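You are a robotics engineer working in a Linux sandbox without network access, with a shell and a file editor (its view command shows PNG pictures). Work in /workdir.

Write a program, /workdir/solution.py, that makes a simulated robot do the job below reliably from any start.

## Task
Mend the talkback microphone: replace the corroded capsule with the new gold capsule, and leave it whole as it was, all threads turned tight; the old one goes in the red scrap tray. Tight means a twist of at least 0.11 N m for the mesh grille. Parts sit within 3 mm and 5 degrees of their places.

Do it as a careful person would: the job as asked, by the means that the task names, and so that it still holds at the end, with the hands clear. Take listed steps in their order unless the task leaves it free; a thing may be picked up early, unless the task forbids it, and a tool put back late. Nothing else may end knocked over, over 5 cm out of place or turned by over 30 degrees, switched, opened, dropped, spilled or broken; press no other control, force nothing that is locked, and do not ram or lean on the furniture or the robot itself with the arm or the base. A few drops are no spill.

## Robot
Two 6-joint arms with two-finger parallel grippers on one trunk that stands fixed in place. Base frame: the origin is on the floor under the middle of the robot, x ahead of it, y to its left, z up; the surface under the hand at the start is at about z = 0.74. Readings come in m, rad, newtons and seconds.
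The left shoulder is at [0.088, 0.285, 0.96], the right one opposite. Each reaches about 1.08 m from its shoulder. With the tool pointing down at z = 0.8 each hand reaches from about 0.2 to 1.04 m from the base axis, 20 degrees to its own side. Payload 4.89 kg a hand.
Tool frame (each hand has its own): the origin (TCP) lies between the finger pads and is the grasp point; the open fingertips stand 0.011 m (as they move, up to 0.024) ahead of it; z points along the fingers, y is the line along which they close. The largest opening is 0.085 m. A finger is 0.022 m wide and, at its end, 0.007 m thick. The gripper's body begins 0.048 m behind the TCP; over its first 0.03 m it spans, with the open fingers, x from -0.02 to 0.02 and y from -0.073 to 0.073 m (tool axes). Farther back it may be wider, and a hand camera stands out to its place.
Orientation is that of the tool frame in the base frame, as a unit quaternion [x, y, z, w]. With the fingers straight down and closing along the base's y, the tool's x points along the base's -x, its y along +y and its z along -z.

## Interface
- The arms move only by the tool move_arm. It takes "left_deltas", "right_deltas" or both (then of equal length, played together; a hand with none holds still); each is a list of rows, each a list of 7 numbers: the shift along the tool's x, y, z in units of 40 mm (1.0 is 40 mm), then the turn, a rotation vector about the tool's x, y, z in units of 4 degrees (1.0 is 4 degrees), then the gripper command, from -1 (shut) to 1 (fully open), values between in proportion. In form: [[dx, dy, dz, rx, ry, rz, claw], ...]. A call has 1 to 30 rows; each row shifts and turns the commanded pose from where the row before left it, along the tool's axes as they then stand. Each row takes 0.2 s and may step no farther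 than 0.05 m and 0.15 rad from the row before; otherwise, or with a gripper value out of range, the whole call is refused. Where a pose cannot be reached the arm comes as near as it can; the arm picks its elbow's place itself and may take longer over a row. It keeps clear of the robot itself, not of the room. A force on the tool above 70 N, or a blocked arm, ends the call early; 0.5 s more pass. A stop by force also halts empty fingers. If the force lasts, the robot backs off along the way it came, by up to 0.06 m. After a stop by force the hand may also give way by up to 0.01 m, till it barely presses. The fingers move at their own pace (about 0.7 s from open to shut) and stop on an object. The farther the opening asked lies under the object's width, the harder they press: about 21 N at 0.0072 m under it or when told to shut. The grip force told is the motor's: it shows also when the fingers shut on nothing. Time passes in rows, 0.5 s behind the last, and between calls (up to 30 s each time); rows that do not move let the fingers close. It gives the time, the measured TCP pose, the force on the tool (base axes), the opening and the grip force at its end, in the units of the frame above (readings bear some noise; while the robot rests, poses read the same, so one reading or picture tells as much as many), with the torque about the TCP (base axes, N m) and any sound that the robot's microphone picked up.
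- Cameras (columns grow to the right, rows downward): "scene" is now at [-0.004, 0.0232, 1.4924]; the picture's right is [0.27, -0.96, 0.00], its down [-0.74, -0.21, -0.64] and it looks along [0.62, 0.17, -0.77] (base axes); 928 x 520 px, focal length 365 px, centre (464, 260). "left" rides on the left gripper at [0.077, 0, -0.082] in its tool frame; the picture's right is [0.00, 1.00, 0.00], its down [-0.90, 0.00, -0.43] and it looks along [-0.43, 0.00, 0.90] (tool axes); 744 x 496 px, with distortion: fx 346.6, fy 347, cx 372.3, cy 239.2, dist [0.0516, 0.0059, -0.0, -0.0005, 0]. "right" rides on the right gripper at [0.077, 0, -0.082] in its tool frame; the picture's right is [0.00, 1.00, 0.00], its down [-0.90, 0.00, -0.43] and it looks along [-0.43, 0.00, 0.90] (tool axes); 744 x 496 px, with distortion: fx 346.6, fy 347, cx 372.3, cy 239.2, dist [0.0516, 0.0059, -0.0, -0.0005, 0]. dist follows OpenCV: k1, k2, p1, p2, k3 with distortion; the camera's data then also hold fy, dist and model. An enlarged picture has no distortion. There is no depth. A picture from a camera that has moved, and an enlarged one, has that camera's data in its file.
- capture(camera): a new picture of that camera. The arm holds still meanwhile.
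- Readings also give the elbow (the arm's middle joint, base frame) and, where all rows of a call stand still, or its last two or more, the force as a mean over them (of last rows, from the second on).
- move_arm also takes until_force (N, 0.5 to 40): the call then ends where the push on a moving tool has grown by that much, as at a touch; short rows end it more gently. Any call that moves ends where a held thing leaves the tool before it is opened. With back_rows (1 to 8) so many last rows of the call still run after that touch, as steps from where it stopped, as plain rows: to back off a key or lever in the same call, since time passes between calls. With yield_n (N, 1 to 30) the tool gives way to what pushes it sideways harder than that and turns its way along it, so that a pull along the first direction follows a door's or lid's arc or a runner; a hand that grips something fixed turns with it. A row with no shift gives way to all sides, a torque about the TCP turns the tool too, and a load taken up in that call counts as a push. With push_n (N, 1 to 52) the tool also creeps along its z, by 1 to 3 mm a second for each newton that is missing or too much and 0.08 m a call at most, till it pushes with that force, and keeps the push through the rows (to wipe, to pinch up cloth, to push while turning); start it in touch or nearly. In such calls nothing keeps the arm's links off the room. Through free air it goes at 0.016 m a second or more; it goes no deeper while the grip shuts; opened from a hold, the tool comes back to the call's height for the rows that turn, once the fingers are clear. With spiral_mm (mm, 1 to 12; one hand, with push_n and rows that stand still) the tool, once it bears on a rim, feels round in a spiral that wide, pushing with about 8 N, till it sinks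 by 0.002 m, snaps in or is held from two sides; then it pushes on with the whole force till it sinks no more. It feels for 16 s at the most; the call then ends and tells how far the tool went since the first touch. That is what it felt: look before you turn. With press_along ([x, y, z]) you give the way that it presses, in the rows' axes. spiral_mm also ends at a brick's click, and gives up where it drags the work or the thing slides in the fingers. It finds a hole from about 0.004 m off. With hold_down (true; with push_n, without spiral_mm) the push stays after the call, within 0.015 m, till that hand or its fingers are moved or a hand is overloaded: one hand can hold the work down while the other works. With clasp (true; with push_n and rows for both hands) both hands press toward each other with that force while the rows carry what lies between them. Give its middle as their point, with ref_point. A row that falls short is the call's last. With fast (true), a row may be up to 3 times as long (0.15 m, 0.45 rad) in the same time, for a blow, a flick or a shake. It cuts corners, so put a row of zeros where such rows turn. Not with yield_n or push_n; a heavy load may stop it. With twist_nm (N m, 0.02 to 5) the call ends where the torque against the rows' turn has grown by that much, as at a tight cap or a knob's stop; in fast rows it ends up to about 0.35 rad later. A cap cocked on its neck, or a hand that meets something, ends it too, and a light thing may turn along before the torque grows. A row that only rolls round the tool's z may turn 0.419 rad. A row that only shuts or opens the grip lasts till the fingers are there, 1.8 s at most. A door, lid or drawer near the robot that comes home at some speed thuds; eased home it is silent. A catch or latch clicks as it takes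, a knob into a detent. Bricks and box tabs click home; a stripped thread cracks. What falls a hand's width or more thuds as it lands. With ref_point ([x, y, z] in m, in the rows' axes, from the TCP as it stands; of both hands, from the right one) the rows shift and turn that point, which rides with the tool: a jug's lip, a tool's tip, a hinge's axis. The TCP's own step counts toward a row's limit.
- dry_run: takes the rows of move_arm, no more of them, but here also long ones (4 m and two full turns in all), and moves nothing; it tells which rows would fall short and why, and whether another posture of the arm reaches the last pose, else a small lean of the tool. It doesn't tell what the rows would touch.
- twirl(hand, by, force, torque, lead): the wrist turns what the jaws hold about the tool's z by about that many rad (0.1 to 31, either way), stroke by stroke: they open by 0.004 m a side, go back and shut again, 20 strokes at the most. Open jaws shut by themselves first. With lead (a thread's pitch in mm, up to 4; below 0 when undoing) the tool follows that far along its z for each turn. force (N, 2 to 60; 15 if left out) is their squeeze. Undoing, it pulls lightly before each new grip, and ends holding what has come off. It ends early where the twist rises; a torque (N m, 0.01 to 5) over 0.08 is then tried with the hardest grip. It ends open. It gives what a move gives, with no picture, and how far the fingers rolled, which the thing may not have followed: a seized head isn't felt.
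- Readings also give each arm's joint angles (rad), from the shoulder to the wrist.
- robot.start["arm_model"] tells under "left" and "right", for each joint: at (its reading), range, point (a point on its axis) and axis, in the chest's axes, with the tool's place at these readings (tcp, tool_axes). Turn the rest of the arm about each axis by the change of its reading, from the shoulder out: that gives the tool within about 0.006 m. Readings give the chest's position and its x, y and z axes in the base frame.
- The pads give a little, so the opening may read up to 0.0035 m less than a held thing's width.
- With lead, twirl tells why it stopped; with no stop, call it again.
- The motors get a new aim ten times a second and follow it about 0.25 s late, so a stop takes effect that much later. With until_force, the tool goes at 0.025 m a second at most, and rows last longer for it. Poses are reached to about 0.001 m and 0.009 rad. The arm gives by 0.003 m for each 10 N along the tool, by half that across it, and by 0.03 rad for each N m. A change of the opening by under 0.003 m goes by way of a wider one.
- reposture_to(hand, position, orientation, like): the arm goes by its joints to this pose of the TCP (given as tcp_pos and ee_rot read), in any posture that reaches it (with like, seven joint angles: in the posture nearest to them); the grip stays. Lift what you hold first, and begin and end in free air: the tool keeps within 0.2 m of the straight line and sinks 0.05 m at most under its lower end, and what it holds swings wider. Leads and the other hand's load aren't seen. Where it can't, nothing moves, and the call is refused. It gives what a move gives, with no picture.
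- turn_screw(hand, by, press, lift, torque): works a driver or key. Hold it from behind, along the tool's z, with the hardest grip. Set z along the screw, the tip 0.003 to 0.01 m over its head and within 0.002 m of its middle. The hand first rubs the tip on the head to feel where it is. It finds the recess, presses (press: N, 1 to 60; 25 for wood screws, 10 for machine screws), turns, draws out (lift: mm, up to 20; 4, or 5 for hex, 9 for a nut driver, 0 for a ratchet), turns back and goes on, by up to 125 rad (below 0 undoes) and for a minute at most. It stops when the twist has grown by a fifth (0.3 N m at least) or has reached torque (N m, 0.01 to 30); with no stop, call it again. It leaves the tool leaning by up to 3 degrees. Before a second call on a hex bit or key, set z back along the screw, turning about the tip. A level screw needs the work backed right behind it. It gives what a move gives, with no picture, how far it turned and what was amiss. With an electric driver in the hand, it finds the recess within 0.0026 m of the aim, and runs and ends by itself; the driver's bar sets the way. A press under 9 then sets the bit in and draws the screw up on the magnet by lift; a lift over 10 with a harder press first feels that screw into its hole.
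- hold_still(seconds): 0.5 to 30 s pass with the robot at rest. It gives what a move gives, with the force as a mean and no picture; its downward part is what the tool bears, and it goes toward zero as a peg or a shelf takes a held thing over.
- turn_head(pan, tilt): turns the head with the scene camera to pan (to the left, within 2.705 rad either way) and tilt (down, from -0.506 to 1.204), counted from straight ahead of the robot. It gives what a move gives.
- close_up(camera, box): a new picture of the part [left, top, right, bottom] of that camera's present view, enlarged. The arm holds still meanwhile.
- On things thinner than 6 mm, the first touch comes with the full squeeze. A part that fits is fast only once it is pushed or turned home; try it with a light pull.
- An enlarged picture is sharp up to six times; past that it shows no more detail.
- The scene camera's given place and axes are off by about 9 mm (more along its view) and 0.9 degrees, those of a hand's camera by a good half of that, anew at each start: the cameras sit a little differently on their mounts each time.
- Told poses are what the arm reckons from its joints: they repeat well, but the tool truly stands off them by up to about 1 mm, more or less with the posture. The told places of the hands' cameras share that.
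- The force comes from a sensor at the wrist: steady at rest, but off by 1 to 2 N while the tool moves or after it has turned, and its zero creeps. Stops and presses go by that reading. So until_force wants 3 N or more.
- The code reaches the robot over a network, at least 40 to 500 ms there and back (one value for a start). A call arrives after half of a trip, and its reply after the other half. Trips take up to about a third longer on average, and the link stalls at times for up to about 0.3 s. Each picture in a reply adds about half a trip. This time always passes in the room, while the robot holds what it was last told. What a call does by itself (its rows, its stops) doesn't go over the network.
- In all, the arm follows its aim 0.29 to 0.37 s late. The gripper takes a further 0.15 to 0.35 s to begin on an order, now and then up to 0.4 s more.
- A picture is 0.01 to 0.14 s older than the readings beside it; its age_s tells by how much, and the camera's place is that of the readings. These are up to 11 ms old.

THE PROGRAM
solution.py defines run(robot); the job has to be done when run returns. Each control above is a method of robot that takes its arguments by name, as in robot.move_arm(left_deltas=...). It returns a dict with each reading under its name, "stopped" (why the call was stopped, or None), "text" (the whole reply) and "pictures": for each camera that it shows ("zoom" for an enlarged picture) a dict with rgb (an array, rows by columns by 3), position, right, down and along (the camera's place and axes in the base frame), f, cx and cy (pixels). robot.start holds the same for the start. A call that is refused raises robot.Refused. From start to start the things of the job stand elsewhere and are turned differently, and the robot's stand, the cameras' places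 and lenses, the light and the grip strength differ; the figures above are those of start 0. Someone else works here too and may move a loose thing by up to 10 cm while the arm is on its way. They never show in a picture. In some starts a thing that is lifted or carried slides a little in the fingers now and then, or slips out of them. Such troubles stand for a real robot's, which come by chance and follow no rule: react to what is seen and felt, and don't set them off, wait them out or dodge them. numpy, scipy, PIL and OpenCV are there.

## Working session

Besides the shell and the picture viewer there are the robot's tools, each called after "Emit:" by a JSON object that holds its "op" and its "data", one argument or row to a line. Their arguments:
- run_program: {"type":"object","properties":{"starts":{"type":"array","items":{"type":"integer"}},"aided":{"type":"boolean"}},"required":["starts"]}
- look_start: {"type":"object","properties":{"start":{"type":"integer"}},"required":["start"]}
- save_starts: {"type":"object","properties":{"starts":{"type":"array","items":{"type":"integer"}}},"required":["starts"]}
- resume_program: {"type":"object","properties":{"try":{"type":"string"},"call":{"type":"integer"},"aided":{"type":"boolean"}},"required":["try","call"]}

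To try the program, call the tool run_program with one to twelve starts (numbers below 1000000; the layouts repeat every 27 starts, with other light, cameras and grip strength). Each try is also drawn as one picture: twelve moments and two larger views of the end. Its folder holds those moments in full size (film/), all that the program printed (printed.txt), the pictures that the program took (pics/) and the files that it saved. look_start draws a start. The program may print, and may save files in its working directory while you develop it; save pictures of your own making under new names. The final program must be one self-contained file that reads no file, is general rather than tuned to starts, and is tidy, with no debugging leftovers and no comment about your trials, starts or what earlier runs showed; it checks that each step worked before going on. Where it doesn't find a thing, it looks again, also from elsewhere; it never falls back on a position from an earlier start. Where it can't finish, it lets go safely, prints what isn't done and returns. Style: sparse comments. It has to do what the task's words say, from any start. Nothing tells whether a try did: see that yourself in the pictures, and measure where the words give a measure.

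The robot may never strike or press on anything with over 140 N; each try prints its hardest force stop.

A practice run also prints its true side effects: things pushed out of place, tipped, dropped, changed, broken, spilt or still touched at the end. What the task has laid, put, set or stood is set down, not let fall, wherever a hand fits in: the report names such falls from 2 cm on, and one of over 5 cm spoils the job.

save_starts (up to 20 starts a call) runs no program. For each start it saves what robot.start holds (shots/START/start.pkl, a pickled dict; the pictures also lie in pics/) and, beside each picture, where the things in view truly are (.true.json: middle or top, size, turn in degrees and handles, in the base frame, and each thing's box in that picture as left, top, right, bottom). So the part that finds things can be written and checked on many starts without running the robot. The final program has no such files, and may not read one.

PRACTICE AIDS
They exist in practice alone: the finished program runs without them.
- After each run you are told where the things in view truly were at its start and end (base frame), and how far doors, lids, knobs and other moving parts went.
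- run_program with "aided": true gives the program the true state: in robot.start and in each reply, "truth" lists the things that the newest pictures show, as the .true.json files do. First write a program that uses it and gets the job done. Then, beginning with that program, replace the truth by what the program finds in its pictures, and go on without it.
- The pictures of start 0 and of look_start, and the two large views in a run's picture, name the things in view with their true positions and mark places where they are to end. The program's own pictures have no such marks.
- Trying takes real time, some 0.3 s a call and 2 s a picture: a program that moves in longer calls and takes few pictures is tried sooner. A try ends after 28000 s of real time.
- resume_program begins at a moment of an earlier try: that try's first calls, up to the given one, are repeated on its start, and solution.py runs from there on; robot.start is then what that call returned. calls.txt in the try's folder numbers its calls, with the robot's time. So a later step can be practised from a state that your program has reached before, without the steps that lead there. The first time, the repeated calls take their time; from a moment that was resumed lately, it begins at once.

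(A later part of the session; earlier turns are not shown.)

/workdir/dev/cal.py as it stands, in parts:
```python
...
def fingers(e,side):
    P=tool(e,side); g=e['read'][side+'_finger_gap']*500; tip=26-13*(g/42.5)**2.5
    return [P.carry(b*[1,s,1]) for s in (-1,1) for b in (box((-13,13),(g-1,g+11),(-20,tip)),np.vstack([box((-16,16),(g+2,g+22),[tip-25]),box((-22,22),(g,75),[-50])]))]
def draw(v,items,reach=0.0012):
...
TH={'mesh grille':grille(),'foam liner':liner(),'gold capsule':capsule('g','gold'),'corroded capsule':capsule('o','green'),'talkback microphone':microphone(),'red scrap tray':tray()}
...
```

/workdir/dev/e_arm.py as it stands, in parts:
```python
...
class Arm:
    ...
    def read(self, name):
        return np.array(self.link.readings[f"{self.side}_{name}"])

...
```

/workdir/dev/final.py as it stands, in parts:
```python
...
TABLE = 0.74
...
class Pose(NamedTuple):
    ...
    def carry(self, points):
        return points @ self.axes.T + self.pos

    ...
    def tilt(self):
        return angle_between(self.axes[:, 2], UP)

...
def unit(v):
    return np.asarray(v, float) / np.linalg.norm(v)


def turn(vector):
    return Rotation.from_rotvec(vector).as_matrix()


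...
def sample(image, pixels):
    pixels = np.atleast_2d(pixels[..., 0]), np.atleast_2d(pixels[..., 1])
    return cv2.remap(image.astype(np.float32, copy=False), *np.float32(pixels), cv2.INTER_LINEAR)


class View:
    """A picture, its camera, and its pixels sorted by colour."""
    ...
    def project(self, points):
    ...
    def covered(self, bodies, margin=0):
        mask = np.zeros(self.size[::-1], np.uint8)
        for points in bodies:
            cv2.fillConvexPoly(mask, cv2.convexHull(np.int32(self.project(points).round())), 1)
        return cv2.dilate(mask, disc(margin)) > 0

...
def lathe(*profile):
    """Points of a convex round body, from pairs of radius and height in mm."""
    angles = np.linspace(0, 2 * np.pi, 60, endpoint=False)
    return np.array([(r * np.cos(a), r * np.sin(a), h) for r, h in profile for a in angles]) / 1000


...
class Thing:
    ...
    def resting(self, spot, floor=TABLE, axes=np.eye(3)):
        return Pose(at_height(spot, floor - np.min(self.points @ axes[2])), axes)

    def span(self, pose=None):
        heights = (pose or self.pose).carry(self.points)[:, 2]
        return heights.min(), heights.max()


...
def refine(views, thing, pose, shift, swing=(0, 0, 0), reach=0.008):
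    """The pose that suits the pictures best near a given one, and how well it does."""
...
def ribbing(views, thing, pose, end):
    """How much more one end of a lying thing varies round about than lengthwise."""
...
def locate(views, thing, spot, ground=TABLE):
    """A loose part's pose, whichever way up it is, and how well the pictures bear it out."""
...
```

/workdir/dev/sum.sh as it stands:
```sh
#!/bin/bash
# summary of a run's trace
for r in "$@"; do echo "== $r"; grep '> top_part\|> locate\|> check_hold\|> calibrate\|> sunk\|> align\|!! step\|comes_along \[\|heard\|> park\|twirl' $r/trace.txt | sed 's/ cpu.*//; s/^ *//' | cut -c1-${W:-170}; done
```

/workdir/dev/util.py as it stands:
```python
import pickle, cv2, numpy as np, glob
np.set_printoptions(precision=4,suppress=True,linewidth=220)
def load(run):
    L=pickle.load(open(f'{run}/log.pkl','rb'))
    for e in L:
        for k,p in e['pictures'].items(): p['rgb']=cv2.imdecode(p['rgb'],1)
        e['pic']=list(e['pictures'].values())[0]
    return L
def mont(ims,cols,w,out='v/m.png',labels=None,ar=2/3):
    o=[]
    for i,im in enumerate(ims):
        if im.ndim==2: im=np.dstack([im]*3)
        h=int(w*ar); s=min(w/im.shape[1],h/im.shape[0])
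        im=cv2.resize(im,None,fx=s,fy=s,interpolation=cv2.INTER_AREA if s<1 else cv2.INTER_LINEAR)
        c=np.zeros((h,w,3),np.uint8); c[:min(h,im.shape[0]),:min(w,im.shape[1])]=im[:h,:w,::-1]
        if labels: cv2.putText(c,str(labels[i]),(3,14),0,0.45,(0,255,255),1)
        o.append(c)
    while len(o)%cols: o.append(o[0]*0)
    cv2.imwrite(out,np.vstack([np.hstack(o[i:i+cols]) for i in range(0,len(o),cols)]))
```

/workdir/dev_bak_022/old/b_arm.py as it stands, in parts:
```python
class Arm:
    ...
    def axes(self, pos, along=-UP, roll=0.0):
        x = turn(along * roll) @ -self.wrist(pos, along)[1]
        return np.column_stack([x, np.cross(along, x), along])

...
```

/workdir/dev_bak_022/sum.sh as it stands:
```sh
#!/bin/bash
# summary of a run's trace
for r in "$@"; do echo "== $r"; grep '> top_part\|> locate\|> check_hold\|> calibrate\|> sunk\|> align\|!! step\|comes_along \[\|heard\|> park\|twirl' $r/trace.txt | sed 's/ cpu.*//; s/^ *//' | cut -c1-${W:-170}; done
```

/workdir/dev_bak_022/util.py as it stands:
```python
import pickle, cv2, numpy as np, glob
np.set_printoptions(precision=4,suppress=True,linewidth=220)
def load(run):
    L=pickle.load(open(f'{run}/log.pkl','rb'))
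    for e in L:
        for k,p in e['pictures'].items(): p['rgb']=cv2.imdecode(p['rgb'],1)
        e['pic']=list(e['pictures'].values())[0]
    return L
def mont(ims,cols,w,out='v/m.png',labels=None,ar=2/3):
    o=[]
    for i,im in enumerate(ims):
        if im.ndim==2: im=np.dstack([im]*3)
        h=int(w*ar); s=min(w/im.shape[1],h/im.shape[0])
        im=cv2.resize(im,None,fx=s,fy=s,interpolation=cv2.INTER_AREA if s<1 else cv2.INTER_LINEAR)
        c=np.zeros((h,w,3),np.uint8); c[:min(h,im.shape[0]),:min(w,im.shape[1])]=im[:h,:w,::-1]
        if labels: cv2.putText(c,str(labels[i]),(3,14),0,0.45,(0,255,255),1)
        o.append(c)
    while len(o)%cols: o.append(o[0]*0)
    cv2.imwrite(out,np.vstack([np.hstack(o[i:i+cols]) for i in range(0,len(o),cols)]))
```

```bash
cd /workdir && nproc; df -h /workdir | tail -1; W=150 dev/sum.sh runs/024_start26 | grep "locate" | head -12;  W=150 dev/sum.sh runs/024_start7 | grep "locate\|check_hold" | head -40; grep -n "T mesh grille" runs/024_start26/trace.txt | tail -5; python3 - <<'E'
import sys; sys.path.insert(0,'dev')
from util import *
L=load('runs/024_start7'); print(L[-1]['truth']['mesh grille'])
E=[e for e in L if 'measure_part' in e['tag'] and 110<e['n']<330][:20]
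mont([e['pic']['rgb'] for e in E],5,340,labels=[(e['n'],e['truth']['foam liner']['tilt']) for e in E])
E
```

```text
2
/dev/vda        252G  8.1G   74G  10% /
> locate [corroded capsule,[0.774  0.0009 0.7722]] -> [P([0.774  0.0005 0.7621],0.5),0.8370]  ERR corroded capsule [ 0.  -0.5  1.1] tilt 0.5/0
> locate [gold capsule,[0.7357 0.1073 0.7603]] -> [P([0.7342 0.1093 0.7578],0.5),0.8691]  ERR gold capsule [0.2 0.3 0.8] tilt 0.5/0
> locate [gold capsule,[0.656  0.0749 0.7551]] -> [P([0.654  0.0737 0.7535],89.8),0.9217]  ERR gold capsule [-0.  -0.3  1.5] tilt 89.8/90
> locate [gold capsule,[0.5501 0.2482 0.7554]] -> [P([0.5513 0.251  0.7574],0.9),0.7488]  ERR gold capsule [0.3 0.  0.4] tilt 0.9/0
> locate [foam liner,[0.5499 0.1493 0.7643]] -> [P([0.5502 0.1492 0.7577],0.8),0.9602]  ERR foam liner [0.2 0.2 0.7] tilt 0.8/0
> locate [mesh grille,[0.8008 0.3501 0.7942]] -> [P([0.8011 0.35   0.7651],179.9),0.9350]  ERR mesh grille [ 0.1 -0.  -4.9] tilt 179.9/0
> locate [mesh grille,[0.7516 0.3784 0.7724]] -> [P([0.7537 0.3786 0.7622],90.0),0.7005]  ERR mesh grille [-0.3  0.6  1.2] tilt 90.0/90
> locate [mesh grille,[0.7505 0.3796 0.7919]] -> [P([0.7496 0.3801 0.7645],179.2),0.9224]  ERR mesh grille [-0.4  0.1 -5.5] tilt 179.2/0
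> locate [mesh grille,[0.7536 0.3812 0.7715]] -> [P([0.7562 0.3804 0.7612],90.0),0.7403]  ERR mesh grille [ 0.2  0.4 -0.8] tilt 90.0/90
> locate [mesh grille,[0.7507 0.3789 0.7947]] -> [P([0.7506 0.379  0.7655],179.0),0.9470]  ERR mesh grille [-0.4  0.  -4.5] tilt 179.0/0
> locate [mesh grille,[0.8256 0.3278 0.7683]] -> [P([0.8263 0.3292 0.7612],90.0),0.6862]  ERR mesh grille [ 0.3 -0.8 -0.8] tilt 90.0/90
> locate [mesh grille,[0.8236 0.3368 0.7713]] -> [P([0.8192 0.3374 0.7618],90.0),0.5486]  ERR mesh grille [0.2 0.4 0.8] tilt 90.0/90
> check_hold [] -> None  hold [ 0.2737 -0.0006 12.4896] ERR mesh grille [ 0.5  0.7 -0.3] tilt 0.2/0
> check_hold [] -> None  hold [ 0.1553 -0.     15.4881] ERR foam liner [-0.3  0.2  0.2] tilt 0.2/1
> check_hold [] -> None  hold [ 0.2875  0.0032 19.7448] ERR corroded capsule [0.4 1.  0.1] tilt 0.3/0
> locate [corroded capsule,[0.7863 0.0033 0.7715]] -> [P([0.7865 0.003  0.7615],0.4),0.8786]  ERR corroded capsule [0.5 1.  0.5] tilt 0.4/0
> locate [gold capsule,[ 0.6224 -0.0732  0.7672]] -> [P([ 0.6227 -0.0729  0.7585],0.0),0.9344]  ERR gold capsule [-0.3  1.1  1.5] tilt 0.0/0
> check_hold [] -> None  hold [-0.0137  0.0001 18.5281] ERR gold capsule [-0.5  0.2  1.4] tilt 0.2/0
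> locate [foam liner,[0.6298 0.3203 0.762 ]] -> [P([0.6299 0.3204 0.7573],0.3),0.9738]  ERR foam liner [-0.1  1.4  0.3] tilt 0.3/0
> check_hold [] -> None  hold [ 2.9417  0.4712 13.7921] ERR foam liner [-1.   1.4  5.4] tilt 89.8/90
> check_hold [] -> None  hold [ 2.8268  0.4708 13.8882] ERR foam liner [-0.6  1.6  5. ] tilt 89.8/90
> check_hold [] -> None  hold [ 3.0175  0.4715 13.7288] ERR foam liner [-0.5  1.6  5.2] tilt 89.8/90
> locate [foam liner,[0.6307 0.3205 0.7573]] -> [P([0.6305 0.3208 0.7566],90.0),0.9665]  ERR foam liner [-0.5  0.8  0.6] tilt 90.0/90
> check_hold [] -> None  hold [ 0.6779  0.5638 16.0194] ERR foam liner [-0.6  0.8  4.1] tilt 0.7/180
> check_hold [] -> None  hold [ 1.3118  0.5628 15.6443] ERR foam liner [-0.5  0.8  4.9] tilt 0.2/179
> check_hold [] -> None  hold [ 1.2556  0.5629 15.6776] ERR foam liner [-0.4  0.8  4.8] tilt 0.2/179
> locate [foam liner,[0.631  0.3198 0.7649]] -> [P([0.6308 0.3197 0.7585],179.6),0.9440]  ERR foam liner [-0.2  0.7  1.5] tilt 179.6/180
> check_hold [] -> None  hold [ 0.5789  0.3994 17.2788] ERR foam liner [-0.8  1.   0.5] tilt 90.7/90
> locate [foam liner,[0.6323 0.3202 0.7579]] -> [P([0.6322 0.3204 0.7571],90.0),0.9722]  ERR foam liner [1.2 0.4 1.1] tilt 90.0/90
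> check_hold [] -> None  hold [-3.4296  0.9079 17.5991] ERR foam liner [2.6 1.1 1.7] tilt 1.9/180
> locate [foam liner,[0.6279 0.3198 0.7652]] -> [P([0.6282 0.3197 0.7579],179.7),0.9486]  ERR foam liner [0.2 0.7 0.9] tilt 179.7/180
> check_hold [] -> None  hold [ 1.2367  0.7301 16.0081] ERR foam liner [-0.9  0.8  0.3] tilt 91.0/90
> locate [foam liner,[0.6315 0.3181 0.7572]] -> [P([0.6311 0.3184 0.7569],90.0),0.9656]  ERR foam liner [1.1 0.4 0.9] tilt 90.0/90
> check_hold [] -> None  hold [-3.6152  1.4248 17.0794] ERR foam liner [3.1 1.8 1.3] tilt 1.8/179
> locate [foam liner,[0.6275 0.3191 0.766 ]] -> [P([0.6275 0.3191 0.7587],179.7),0.9411]  ERR foam liner [-0.5  1.1  1.7] tilt 179.7/180
> check_hold [] -> None  hold [ 0.2224  0.5756 17.4374] ERR foam liner [-1.4  1.1  0.9] tilt 92.0/91
> locate [foam liner,[0.6321 0.3172 0.7571]] -> [P([0.6316 0.3174 0.7569],90.0),0.9749]  ERR foam liner [1.6 0.4 0.9] tilt 90.0/90
> check_hold [] -> None  hold [-4.4532  1.5259 16.2737] ERR foam liner [3.1 1.9 1.9] tilt 1.1/180
> locate [foam liner,[0.6277 0.3192 0.7655]] -> [P([0.6276 0.3194 0.7579],179.6),0.9600]  ERR foam liner [-0.4  1.4  0.9] tilt 179.6/180
> check_hold [] -> None  hold [-1.7742  0.2461 11.8312] ERR foam liner [-1.5  1.8  0.6] tilt 89.4/88
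> locate [foam liner,[0.6328 0.3184 0.7576]] -> [P([0.6326 0.3187 0.7567],90.0),0.9765]  ERR foam liner [1.6 0.7 0.7] tilt 90.0/90
> check_hold [] -> None  hold [-4.7722  0.9887 16.6435] ERR foam liner [2.5 1.3 1.9] tilt 1.3/180
> locate [foam liner,[0.6281 0.3202 0.7658]] -> [P([0.6283 0.32   0.758 ],179.7),0.9578]  ERR foam liner [0.3 1.  1. ] tilt 179.7/180
> check_hold [] -> None  hold [ 1.3543  0.7822 15.3357] ERR foam liner [-1.   1.8  0.2] tilt 91.5/91
> locate [foam liner,[0.6314 0.3181 0.7571]] -> [P([0.6312 0.3184 0.7561],90.0),0.9573]  ERR foam liner [1.2 0.4 0.1] tilt 90.0/90
> check_hold [] -> None  hold [-4.2478  1.3429 16.8541] ERR foam liner [3.6 2.2 1.7] tilt 1.6/179
> locate [foam liner,[0.6269 0.3191 0.7663]] -> [P([0.627  0.3193 0.7585],179.6),0.9467]  ERR foam liner [-0.   1.3  1.5] tilt 179.6/180
> check_hold [] -> None  hold [ 1.2002  0.3145 17.1882] ERR foam liner [-1.   0.6  0.2] tilt 91.8/91
> locate [foam liner,[0.6318 0.3201 0.7572]] -> [P([0.6313 0.3204 0.7569],90.0),0.9781]  ERR foam liner [1.3 0.4 0.9] tilt 90.0/90
> check_hold [] -> None  hold [-4.5746  1.5552 17.9407] ERR foam liner [2.8 2.7 2.1] tilt 1.7/179
> locate [foam liner,[0.6274 0.3196 0.7655]] -> [P([0.6277 0.3195 0.7579],179.6),0.9608]  ERR foam liner [-0.3  1.5  0.9] tilt 179.6/180
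> check_hold [] -> None  hold [ 1.4138  0.393  16.0472] ERR foam liner [-1.   0.8  0.4] tilt 92.1/91
1880:      T mesh grille [0.755, 0.377, 0.785] -113.0 90 [0.755, 0.816]
1882:      T mesh grille [0.755, 0.377, 0.782] -113.0 90 [0.751, 0.812]
1884:      T mesh grille [0.755, 0.377, 0.781] -113.0 90 [0.751, 0.812]
1887:      T mesh grille [0.755, 0.378, 0.762] -113.0 90 [0.732, 0.793]
1889:      T mesh grille [0.757, 0.38, 0.762] -112.0 90 [0.732, 0.792]
{'name': 'mesh grille', 'centre': [0.506, 0.228, 0.761], 'size': [0.043, 0.043, 0.06], 'yaw': -8.0, 'tilt': 90, 'foot_top_z': [0.74, 0.783]}
```

View /workdir/v/m.png

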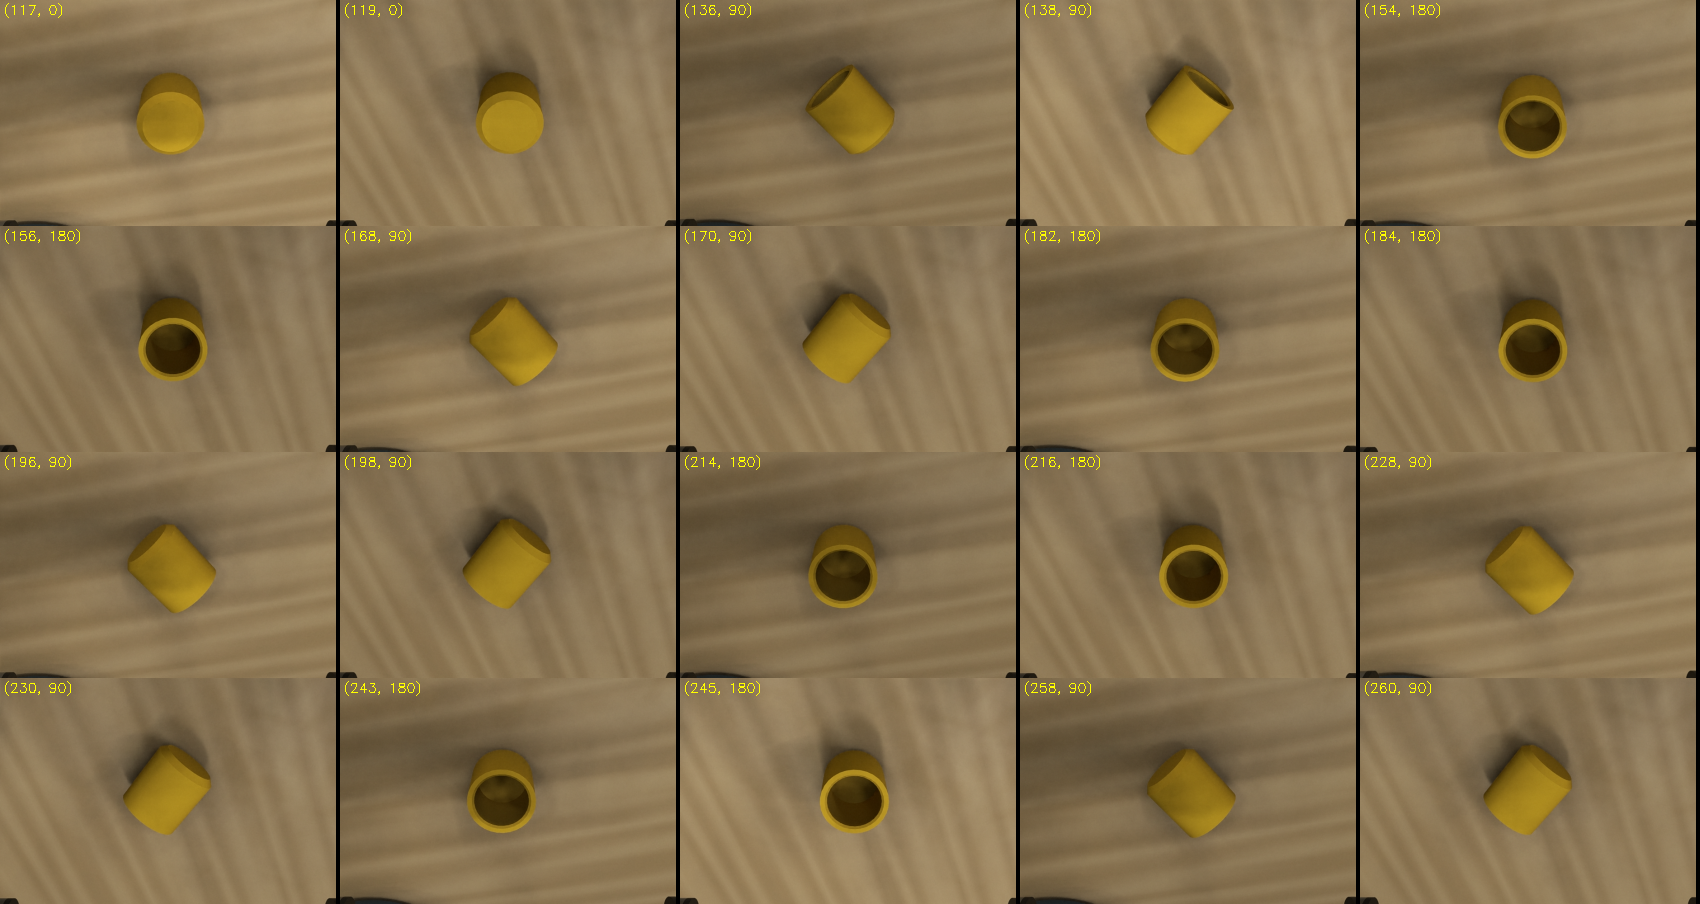

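```bash
cd /workdir && cat > dev/mkset.py <<'E'
exec(open('dev/cal.py').read())
import re,os
from collections import Counter
S=pickle.load(open('/tmp/set.pkl','rb')) if os.path.exists('/tmp/set.pkl') else []
have={s['run'] for s in S}
for r in sorted(sum((glob.glob(a) for a in sys.argv[1:]),[])):
    if r in have or not os.path.exists(r+'/trace.txt'): continue
    tr=open(r+'/trace.txt').read(); L={e['n']:e for e in pickle.load(open(r+'/log.pkl','rb'))}; mounts={}; cnt=Counter()
    for m in re.finditer(r'True  mount \[([^\]]*)\]',tr):
        mounts[re.findall(r'calibrate move_arm \S+ (\w+)',tr[:m.start()])[-1]]=np.array(m[1].split(),float)/1000
    ns=[]; tag=''
    for l in tr.split('\n'):
        m=re.match(r'(\d+) (\S*) (\w+)',l)
        if m:
            tag=m[2].split('/')[-1]
            if m[3]=='close_up': ns.append(int(m[1]))
        m=re.match(r'\s+> locate \[([a-z ]+),\[([^\]]*)\].*ERR [a-z ]+ \[([^\]]*)\] tilt [\d.]+/(\d+)',l)
        def vs(ns): 
            es=[L[n] for n in ns]; side=es[0]['kw']['camera']; return [(e['pictures']['zoom'],mounts[side],fingers(e,side)) for e in es]
        if m and tag=='measure_part':
            false=np.linalg.norm(np.array(m[3].split(),float))>30
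            k=(m[1],-1 if false else round(int(m[4])/90)); cnt[k]+=1; last=None
            if cnt[k]<=(5 if k[1]==1 else 2):
                last=dict(run=r,n=ns[-2],name=m[1],kind=k[1],spot=np.array(m[2].split(),float),views=vs(ns[-2:]),T=L[ns[-1]]['truth'][m[1]]); S.append(last)
        m=re.match(r'\s+> refine \[([a-z ]+),',l)
        if m and tag=='straddle' and S and S[-1]['run']==r and S[-1]['name']==m[1] and ns[-3]==S[-1]['n'] and L[ns[-1]]['truth'][m[1]]['centre']==S[-1]['T']['centre']:
            S[-1]['close']=vs(ns[-1:])
pickle.dump(S,open('/tmp/set.pkl','wb')); print(Counter((s['name'],s['kind']) for s in S))
E
python3 dev/mkset.py 'runs/018*' 'runs/02[1-4]*'; cat > dev/setlib.py <<'E'
exec(open('dev/cal.py').read())
S=pickle.load(open('/tmp/set.pkl','rb'))
def V(vs): return [View(dict(p,rgb=cv2.imdecode(p['rgb'],1)),m,f) for p,m,f in vs]
E
cat > dev/t_foam.py <<'E'
exec(open('dev/setlib.py').read())
t=TH['foam liner']; wrong_way_round=lambda *a: False
ims=[];lab=[]
for s in S:
    if s['name']!='foam liner' or s['kind']!=1: continue
    views=V(s['views']); p,sup=locate(views,t,s['spot'])
    p,a=refine(views,t,p,[.003]*3,(0,0,.1),.003)
    q,b=refine(views,t,Pose(p.pos,p.axes*[1,-1,-1]),[.003]*3,(0,0,.1),.003)
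    o=[]
    for v in views:
        facing=unit(v.place-p.pos)@p.axes[:,2]
        rim,ins=(sample(v.light,v.project(p.carry(lathe((r,0))+np.sign(facing)*t.half))) for r in 1000*t.bore+np.array([1.5,-2.5]))
        o+=[facing,np.median(rim-ins)]
    print(len(ims),s['run'][5:],s['n'],round(a,3),round(b,3),np.round(o,2))
    v=views[int(abs(o[2])>abs(o[0]))]; im=draw(v,[(t,p)]); c=v.project(p.pos).astype(int); ims.append(im[max(c[1]-130,0):c[1]+130,max(c[0]-130,0):c[0]+130]); lab.append(f'{len(ims)-1} {a-b:.2f}')
mont(ims,7,230,labels=lab,ar=1)
E
python3 dev/t_foam.py
```

```text
Counter({('corroded capsule', 0): 66, ('mesh grille', 1): 63, ('mesh grille', 0): 53, ('foam liner', 0): 52, ('gold capsule', 0): 51, ('gold capsule', 1): 21, ('foam liner', 1): 19, ('corroded capsule', 1): 15, ('foam liner', 2): 8, ('mesh grille', -1): 4, ('gold capsule', -1): 2, ('mesh grille', 2): 2, ('gold capsule', 2): 1})
0 022_start20 129 0.968 0.814 [-0.44  0.17  0.13  0.18]
1 024_start12 138 0.973 0.84 [-0.27  0.14 -0.29  0.19]
2 024_start12 173 0.978 0.833 [0.27 0.14 0.28 0.21]
3 024_start12 203 0.972 0.837 [0.27 0.14 0.28 0.19]
4 024_start12 240 0.98 0.81 [0.28 0.12 0.29 0.17]
5 024_start12 270 0.955 0.813 [0.27 0.14 0.29 0.11]
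6 024_start20 136 0.967 0.799 [-0.32  0.29 -0.24  0.11]
7 024_start20 181 0.972 0.814 [0.24 0.01 0.32 0.24]
8 024_start20 214 0.949 0.777 [0.33 0.06 0.23 0.19]
9 024_start25 141 0.969 0.815 [-0.27  0.13 -0.28  0.16]
10 024_start25 189 0.978 0.832 [0.27 0.04 0.3  0.19]
11 024_start25 224 0.979 0.836 [0.28 0.06 0.29 0.26]
12 024_start25 273 0.979 0.829 [0.3  0.05 0.27 0.24]
13 024_start25 310 0.981 0.826 [0.29 0.04 0.29 0.21]
14 024_start7 136 0.973 0.828 [-0.28  0.18 -0.29  0.08]
15 024_start7 168 0.973 0.832 [0.28 0.12 0.29 0.18]
16 024_start7 196 0.971 0.824 [0.28 0.12 0.29 0.13]
17 024_start7 228 0.979 0.826 [0.27 0.11 0.29 0.16]
18 024_start7 258 0.983 0.821 [0.28 0.12 0.29 0.15]
```

View /workdir/v/m.png

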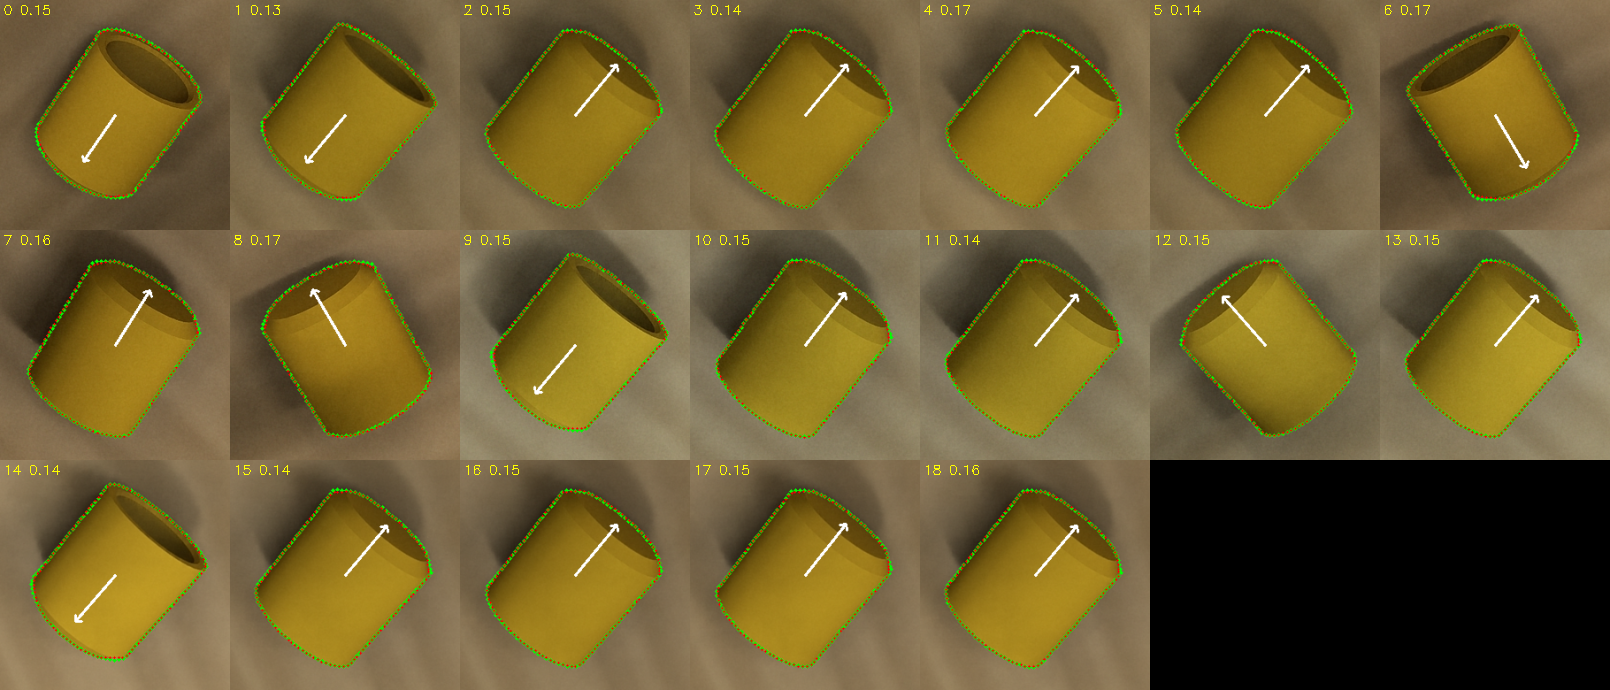

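```bash
cd /workdir && cat > dev/t_cup.py <<'E'
exec(open('dev/setlib.py').read())
from collections import defaultdict
R=defaultdict(list)
for s in S:
    if s['name'] not in('foam liner','mesh grille') or s['kind'] not in (0,2): continue
    t=TH[s['name']]; views=V(s['views'])
    p,a=refine(views,t,t.resting(s['spot']),(.005,.005,.002),(.01,.01,0),.012)
    q,b=refine(views,t,t.resting(s['spot'],TABLE,turn([np.pi,0,0])),(.005,.005,.002),(.01,.01,0),.012)
    o=[]
    for v in views:
        rim,ins=(sample(v.light,v.project(p.carry(lathe((1000*t.radius*k,0))+t.half))) for k in (0.89,0.6))
        o.append([np.median(rim-ins),np.median(ins),np.percentile(ins,80),np.std(ins)])
    R[s['name'],s['kind']].append([a,b,a-b,*np.mean(o,0),1000*(t.span(p)[0]-TABLE),1000*(t.span(q)[0]-TABLE)])
for k,v in R.items(): v=np.array(v); print(k,len(v),'\n',v.min(0).round(2),'\n',v.max(0).round(2))
E
python3 dev/t_cup.py
cat > dev/t_gl.py <<'E'
exec(open('dev/setlib.py').read())
t=TH['mesh grille']; ims=[];lab=[]
def weave(views,p): return np.concatenate([v.masks['weave'][v.covered([p.carry(t.points)])] for v in views]).mean()
for s in S:
    if s['name']!='mesh grille' or s['kind']!=1: continue
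    views=V(s['views']); p,sup=locate(views,t,s['spot']); x=''
    if 'close' in s:
        c=V(s['close']); q,b=refine(c,t,p,(.003,.003,0),reach=.004); x=f'close {b:.2f} w {weave(c,q):.2f} {((q.pos-s["T"]["centre"])*1000).round(1)}'
        if b<0.33: ims.append(draw(c[0],[(t,q)])); lab.append(f'{b:.2f}')
    if sup<0.55: ims.append(draw(views[0],[(t,p)])); lab.append(f'loc {sup:.2f}')
    print(s['run'][5:],s['n'],f'{sup:.2f} w {weave(views,p):.2f}',round(np.degrees(p.tilt())),((p.pos-s['T']['centre'])*1000).round(1),[round(1000*ribbing(views,t,p,e)) for e in (-1,1)],x)
mont(ims[:16],4,420,labels=lab)
E
time python3 dev/t_gl.py
```

```text
('foam liner', 0) 52 
 [ 0.93  0.93 -0.   -0.12 -0.16 -0.13  0.02 -0.46 -2.64] 
 [ 0.99  0.99  0.   -0.04  0.1   0.13  0.09  0.68 -1.46]
('mesh grille', 0) 53 
 [  0.09   0.1   -0.01   0.03  -0.64  -0.33   0.23  -2.18 -11.07] 
 [ 0.98  0.54  0.49  0.29 -0.37 -0.02  0.36  0.26  0.94]
('mesh grille', 2) 2 
 [ 0.38  0.7  -0.32  1.31 -1.73 -1.3   0.33 11.76  2.81] 
 [ 0.38  0.71 -0.32  1.32 -1.73 -1.29  0.33 11.77  2.82]
('foam liner', 2) 8 
 [ 0.96  0.96 -0.    0.91 -1.14 -0.99  0.15  2.86  0.69] 
 [ 0.98  0.98  0.    1.11 -0.97 -0.82  0.18  3.54  1.38]
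022_start18 574 0.64 w 0.58 90 [ 1.   0.1 -0.7] [68, -54] close 0.41 w 0.32 [ 0.6  4.2 -0.7]
022_start23 181 0.72 w 0.61 90 [ 0.3 -0.6  0.3] [32, -33] 
023_start24 51 0.83 w 0.65 90 [-0.6  0.4  1.3] [68, -26] 
023_start24 178 0.76 w 0.61 90 [-0.8  0.4  1.7] [25, -29] close 0.43 w 0.48 [-0.6  1.3  1.7]
023_start24 214 0.71 w 0.61 90 [-0.8  0.4  1.1] [60, -16] close 0.50 w 0.57 [-0.5  1.1  1.1]
023_start24 253 0.74 w 0.63 90 [-0.1  0.4 -1.5] [65, -24] close 0.35 w 0.40 [ 6.8 -2.3 -1.5]
023_start4 53 0.84 w 0.66 90 [-0.4  0.  -0.4] [77, -39] 
023_start4 229 0.85 w 0.69 90 [-0.1 -0.2  0.3] [200, -28] close 0.33 w 0.30 [-2.1 -1.5  0.3]
024_start0 200 0.69 w 0.62 90 [ 0.8 -3.1 -5.5] [166, -51] close 0.37 w 0.43 [-3.4 -1.2 -5.5]
024_start0 238 0.67 w 0.61 90 [-1.4 -0.3  1.4] [49, -51] close 0.31 w 0.42 [-2.  -3.7  1.4]
024_start0 273 0.70 w 0.63 90 [-1.3 -0.6  1.2] [152, -53] close 0.31 w 0.47 [-0.3 -0.9  1.2]
024_start0 351 0.71 w 0.64 90 [-0.7 -0.1 -0.2] [171, -51] close 0.27 w 0.48 [-0.5  0.3 -0.2]
024_start0 361 0.74 w 0.64 90 [-1.3 -0.1  0.6] [164, -52] close 0.29 w 0.48 [-0.5  0.1  0.6]
024_start11 237 0.80 w 0.65 90 [ 0.3 -0.1 -0.6] [228, -56] close 0.35 w 0.42 [-1.7 -3.  -0.6]
024_start11 269 0.68 w 0.62 90 [-0.3 -0.  -0.2] [79, -57] close 0.40 w 0.41 [-1.9 -3.1 -0.2]
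024_start11 309 0.89 w 0.68 90 [-0.3 -0.3  0. ] [178, -56] close 0.40 w 0.53 [-1.2 -0.1  0. ]
024_start11 342 0.81 w 0.65 90 [-0.1  0.2 -0. ] [117, -55] close 0.40 w 0.48 [-1.  -0.1 -0. ]
024_start11 378 0.64 w 0.61 90 [-0.9 -0.1 -0.8] [74, -62] close 0.39 w 0.42 [-4.7  2.7 -0.8]
024_start12 660 0.62 w 0.62 90 [ 1.9 -1.3 -4.6] [119, -50] close 0.27 w 0.39 [-1.4  1.9 -4.6]
024_start12 671 0.63 w 0.63 90 [ 0.7 -0.4 -1.8] [58, -47] close 0.31 w 0.38 [-3.6 -2.4 -1.8]
024_start12 703 0.69 w 0.61 90 [ 0.1  0.3 -0.3] [41, -48] close 0.27 w 0.38 [-0.5  0.8 -0.3]
024_start12 713 0.61 w 0.62 90 [ 0.5 -0.  -1.5] [48, -45] close 0.29 w 0.40 [-4.4 -3.1 -1.5]
024_start12 723 0.69 w 0.62 90 [-0.3  0.4  0.2] [40, -44] close 0.27 w 0.38 [-3.7 -3.3  0.2]
024_start15 178 0.75 w 0.66 90 [ 1.6  0.  -3.8] [180, -48] close 0.41 w 0.47 [-1.9  0.4 -3.8]
024_start15 212 0.76 w 0.66 90 [ 1.2 -0.7 -3.1] [198, -53] close 0.39 w 0.49 [-1.4 -0.4 -3.1]
024_start15 248 0.83 w 0.65 90 [-0.1  0.4  0.4] [101, -51] close 0.35 w 0.50 [0.3 0.  0.4]
024_start15 281 0.80 w 0.66 90 [ 0.  -0.6  0.1] [164, -49] close 0.38 w 0.49 [ 0.3 -0.6  0.1]
024_start15 321 0.77 w 0.65 90 [-0.3 -0.3 -0.3] [81, -49] close 0.35 w 0.47 [-0.6 -1.2 -0.3]
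024_start2 201 0.83 w 0.68 90 [0.1 1.  0.4] [49, -59] close 0.32 w 0.45 [-0.5  0.5  0.4]
024_start2 218 0.68 w 0.58 90 [ 0.  -0.2  1. ] [-10, -40] close 0.40 w 0.38 [ 0.5 -0.4  1. ]
024_start2 258 0.78 w 0.68 90 [0.7 0.2 0.4] [134, -48] 
024_start2 308 0.69 w 0.62 90 [-0.2  0.2  0.3] [78, -50] close 0.29 w 0.43 [-1.2 -2.9  0.3]
024_start2 355 0.70 w 0.65 90 [ 0.7  0.5 -0.2] [70, -54] close 0.33 w 0.41 [-1.1 -2.4 -0.2]
024_start22 179 0.70 w 0.65 90 [-0.6  0.7 -0.7] [113, -54] close 0.31 w 0.37 [ 0.3 -0.  -0.7]
024_start22 207 0.83 w 0.67 90 [-0.1  0.1 -0.9] [114, -55] close 0.30 w 0.40 [ 1.2 -1.8 -0.9]
024_start22 239 0.72 w 0.66 90 [-0.8  0.5 -0.6] [119, -56] close 0.29 w 0.37 [ 0.9 -2.4 -0.6]
024_start22 250 0.74 w 0.66 90 [-1.1  0.6 -0.7] [111, -58] close 0.28 w 0.37 [ 0.8 -2.2 -0.7]
024_start22 260 0.73 w 0.65 90 [-1.   0.5 -0.3] [114, -57] close 0.31 w 0.38 [-1.1  2.1 -0.3]
024_start25 469 0.98 w 0.72 90 [-1.2  1.2  1.5] [160, -50] close 0.53 w 0.61 [0.2 1.1 1.5]
024_start25 500 0.89 w 0.67 90 [-1.2  1.1  1.6] [65, -50] close 0.48 w 0.54 [0.1 1.2 1.6]
024_start25 540 0.84 w 0.70 90 [-0.3  0.7  0.6] [159, -43] close 0.41 w 0.55 [-0.1  0.4  0.6]
024_start25 576 0.78 w 0.65 90 [-0.9  0.3  0.7] [52, -54] close 0.38 w 0.50 [-0.8  0.2  0.7]
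024_start25 616 0.89 w 0.70 90 [-0.4  1.1  0.3] [157, -59] close 0.39 w 0.53 [0.2 1.3 0.3]
024_start26 187 0.70 w 0.61 90 [-0.3  0.6  1.1] [36, -67] close 0.37 w 0.49 [0.6 0.6 1.1]
024_start26 222 0.76 w 0.68 90 [ 0.1  0.4 -0.5] [189, -54] close 0.42 w 0.55 [-0.5  0.7 -0.5]
024_start26 265 0.68 w 0.64 90 [ 0.1 -0.7 -0.5] [104, -46] close 0.34 w 0.44 [-1.7 -1.1 -0.5]
024_start26 281 0.55 w 0.54 90 [0.  0.4 1.3] [4, -28] close 0.51 w 0.35 [ 1.2 -0.1  1.3]
024_start26 327 0.81 w 0.67 90 [ 0.3 -0.2 -0. ] [267, -48] close 0.31 w 0.40 [-1.  -1.9 -0. ]
024_start3 176 0.63 w 0.64 90 [ 1.2 -0.2 -3.4] [182, -50] close 0.35 w 0.51 [-2.3  0.  -3.4]
024_start3 207 0.67 w 0.62 90 [-1.   0.4  1.3] [134, -52] close 0.25 w 0.47 [-0.5 -0.9  1.3]
024_start3 242 0.69 w 0.60 90 [-0.3  0.5 -0.1] [77, -52] close 0.28 w 0.44 [-0.3  1.6 -0.1]
024_start3 252 0.65 w 0.59 90 [-0.3  0.6 -0. ] [75, -53] close 0.29 w 0.43 [-0.5  1.9 -0. ]
024_start3 263 0.68 w 0.59 90 [-0.5  0.4  0. ] [81, -51] close 0.29 w 0.44 [-0.6  1.4  0. ]
024_start5 266 0.80 w 0.71 90 [ 0.1 -1.7 -1. ] [320, -46] close 0.37 w 0.45 [-2.1 -1.7 -1. ]
024_start5 282 0.63 w 0.55 90 [-0.6 -0.8  1.5] [39, -42] close 0.49 w 0.34 [ 3.1 -1.9  1.5]
024_start5 321 0.65 w 0.63 90 [-0.6 -1.2 -0.8] [70, -42] close 0.23 w 0.38 [-1.6  1.9 -0.8]
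024_start5 334 0.64 w 0.63 90 [-0.7 -1.  -0.6] [78, -44] close 0.23 w 0.38 [-1.1  3.2 -0.6]
024_start5 347 0.59 w 0.63 90 [-0.4 -1.  -0.8] [83, -44] close 0.24 w 0.38 [-1.3  2.1 -0.8]
024_start7 434 0.85 w 0.67 90 [-1.1  0.8  0.6] [91, -56] close 0.37 w 0.51 [-1.2  1.5  0.6]
024_start7 464 0.76 w 0.64 90 [-0.7  1.2  1.5] [47, -61] close 0.35 w 0.47 [-0.2  1.3  1.5]
024_start7 498 0.70 w 0.61 90 [ 0.   0.5 -0.6] [64, -48] close 0.28 w 0.43 [-1.2 -0.2 -0.6]
024_start7 508 0.69 w 0.61 90 [ 0.3  0.3 -0.9] [99, -50] close 0.27 w 0.43 [-1.4  0.5 -0.9]
024_start7 519 0.70 w 0.62 90 [ 0.1  0.4 -0.6] [103, -50] close 0.30 w 0.42 [-1.2 -0.5 -0.6]
real	2m12.605s
user	2m11.688s
sys	0m0.444s
```

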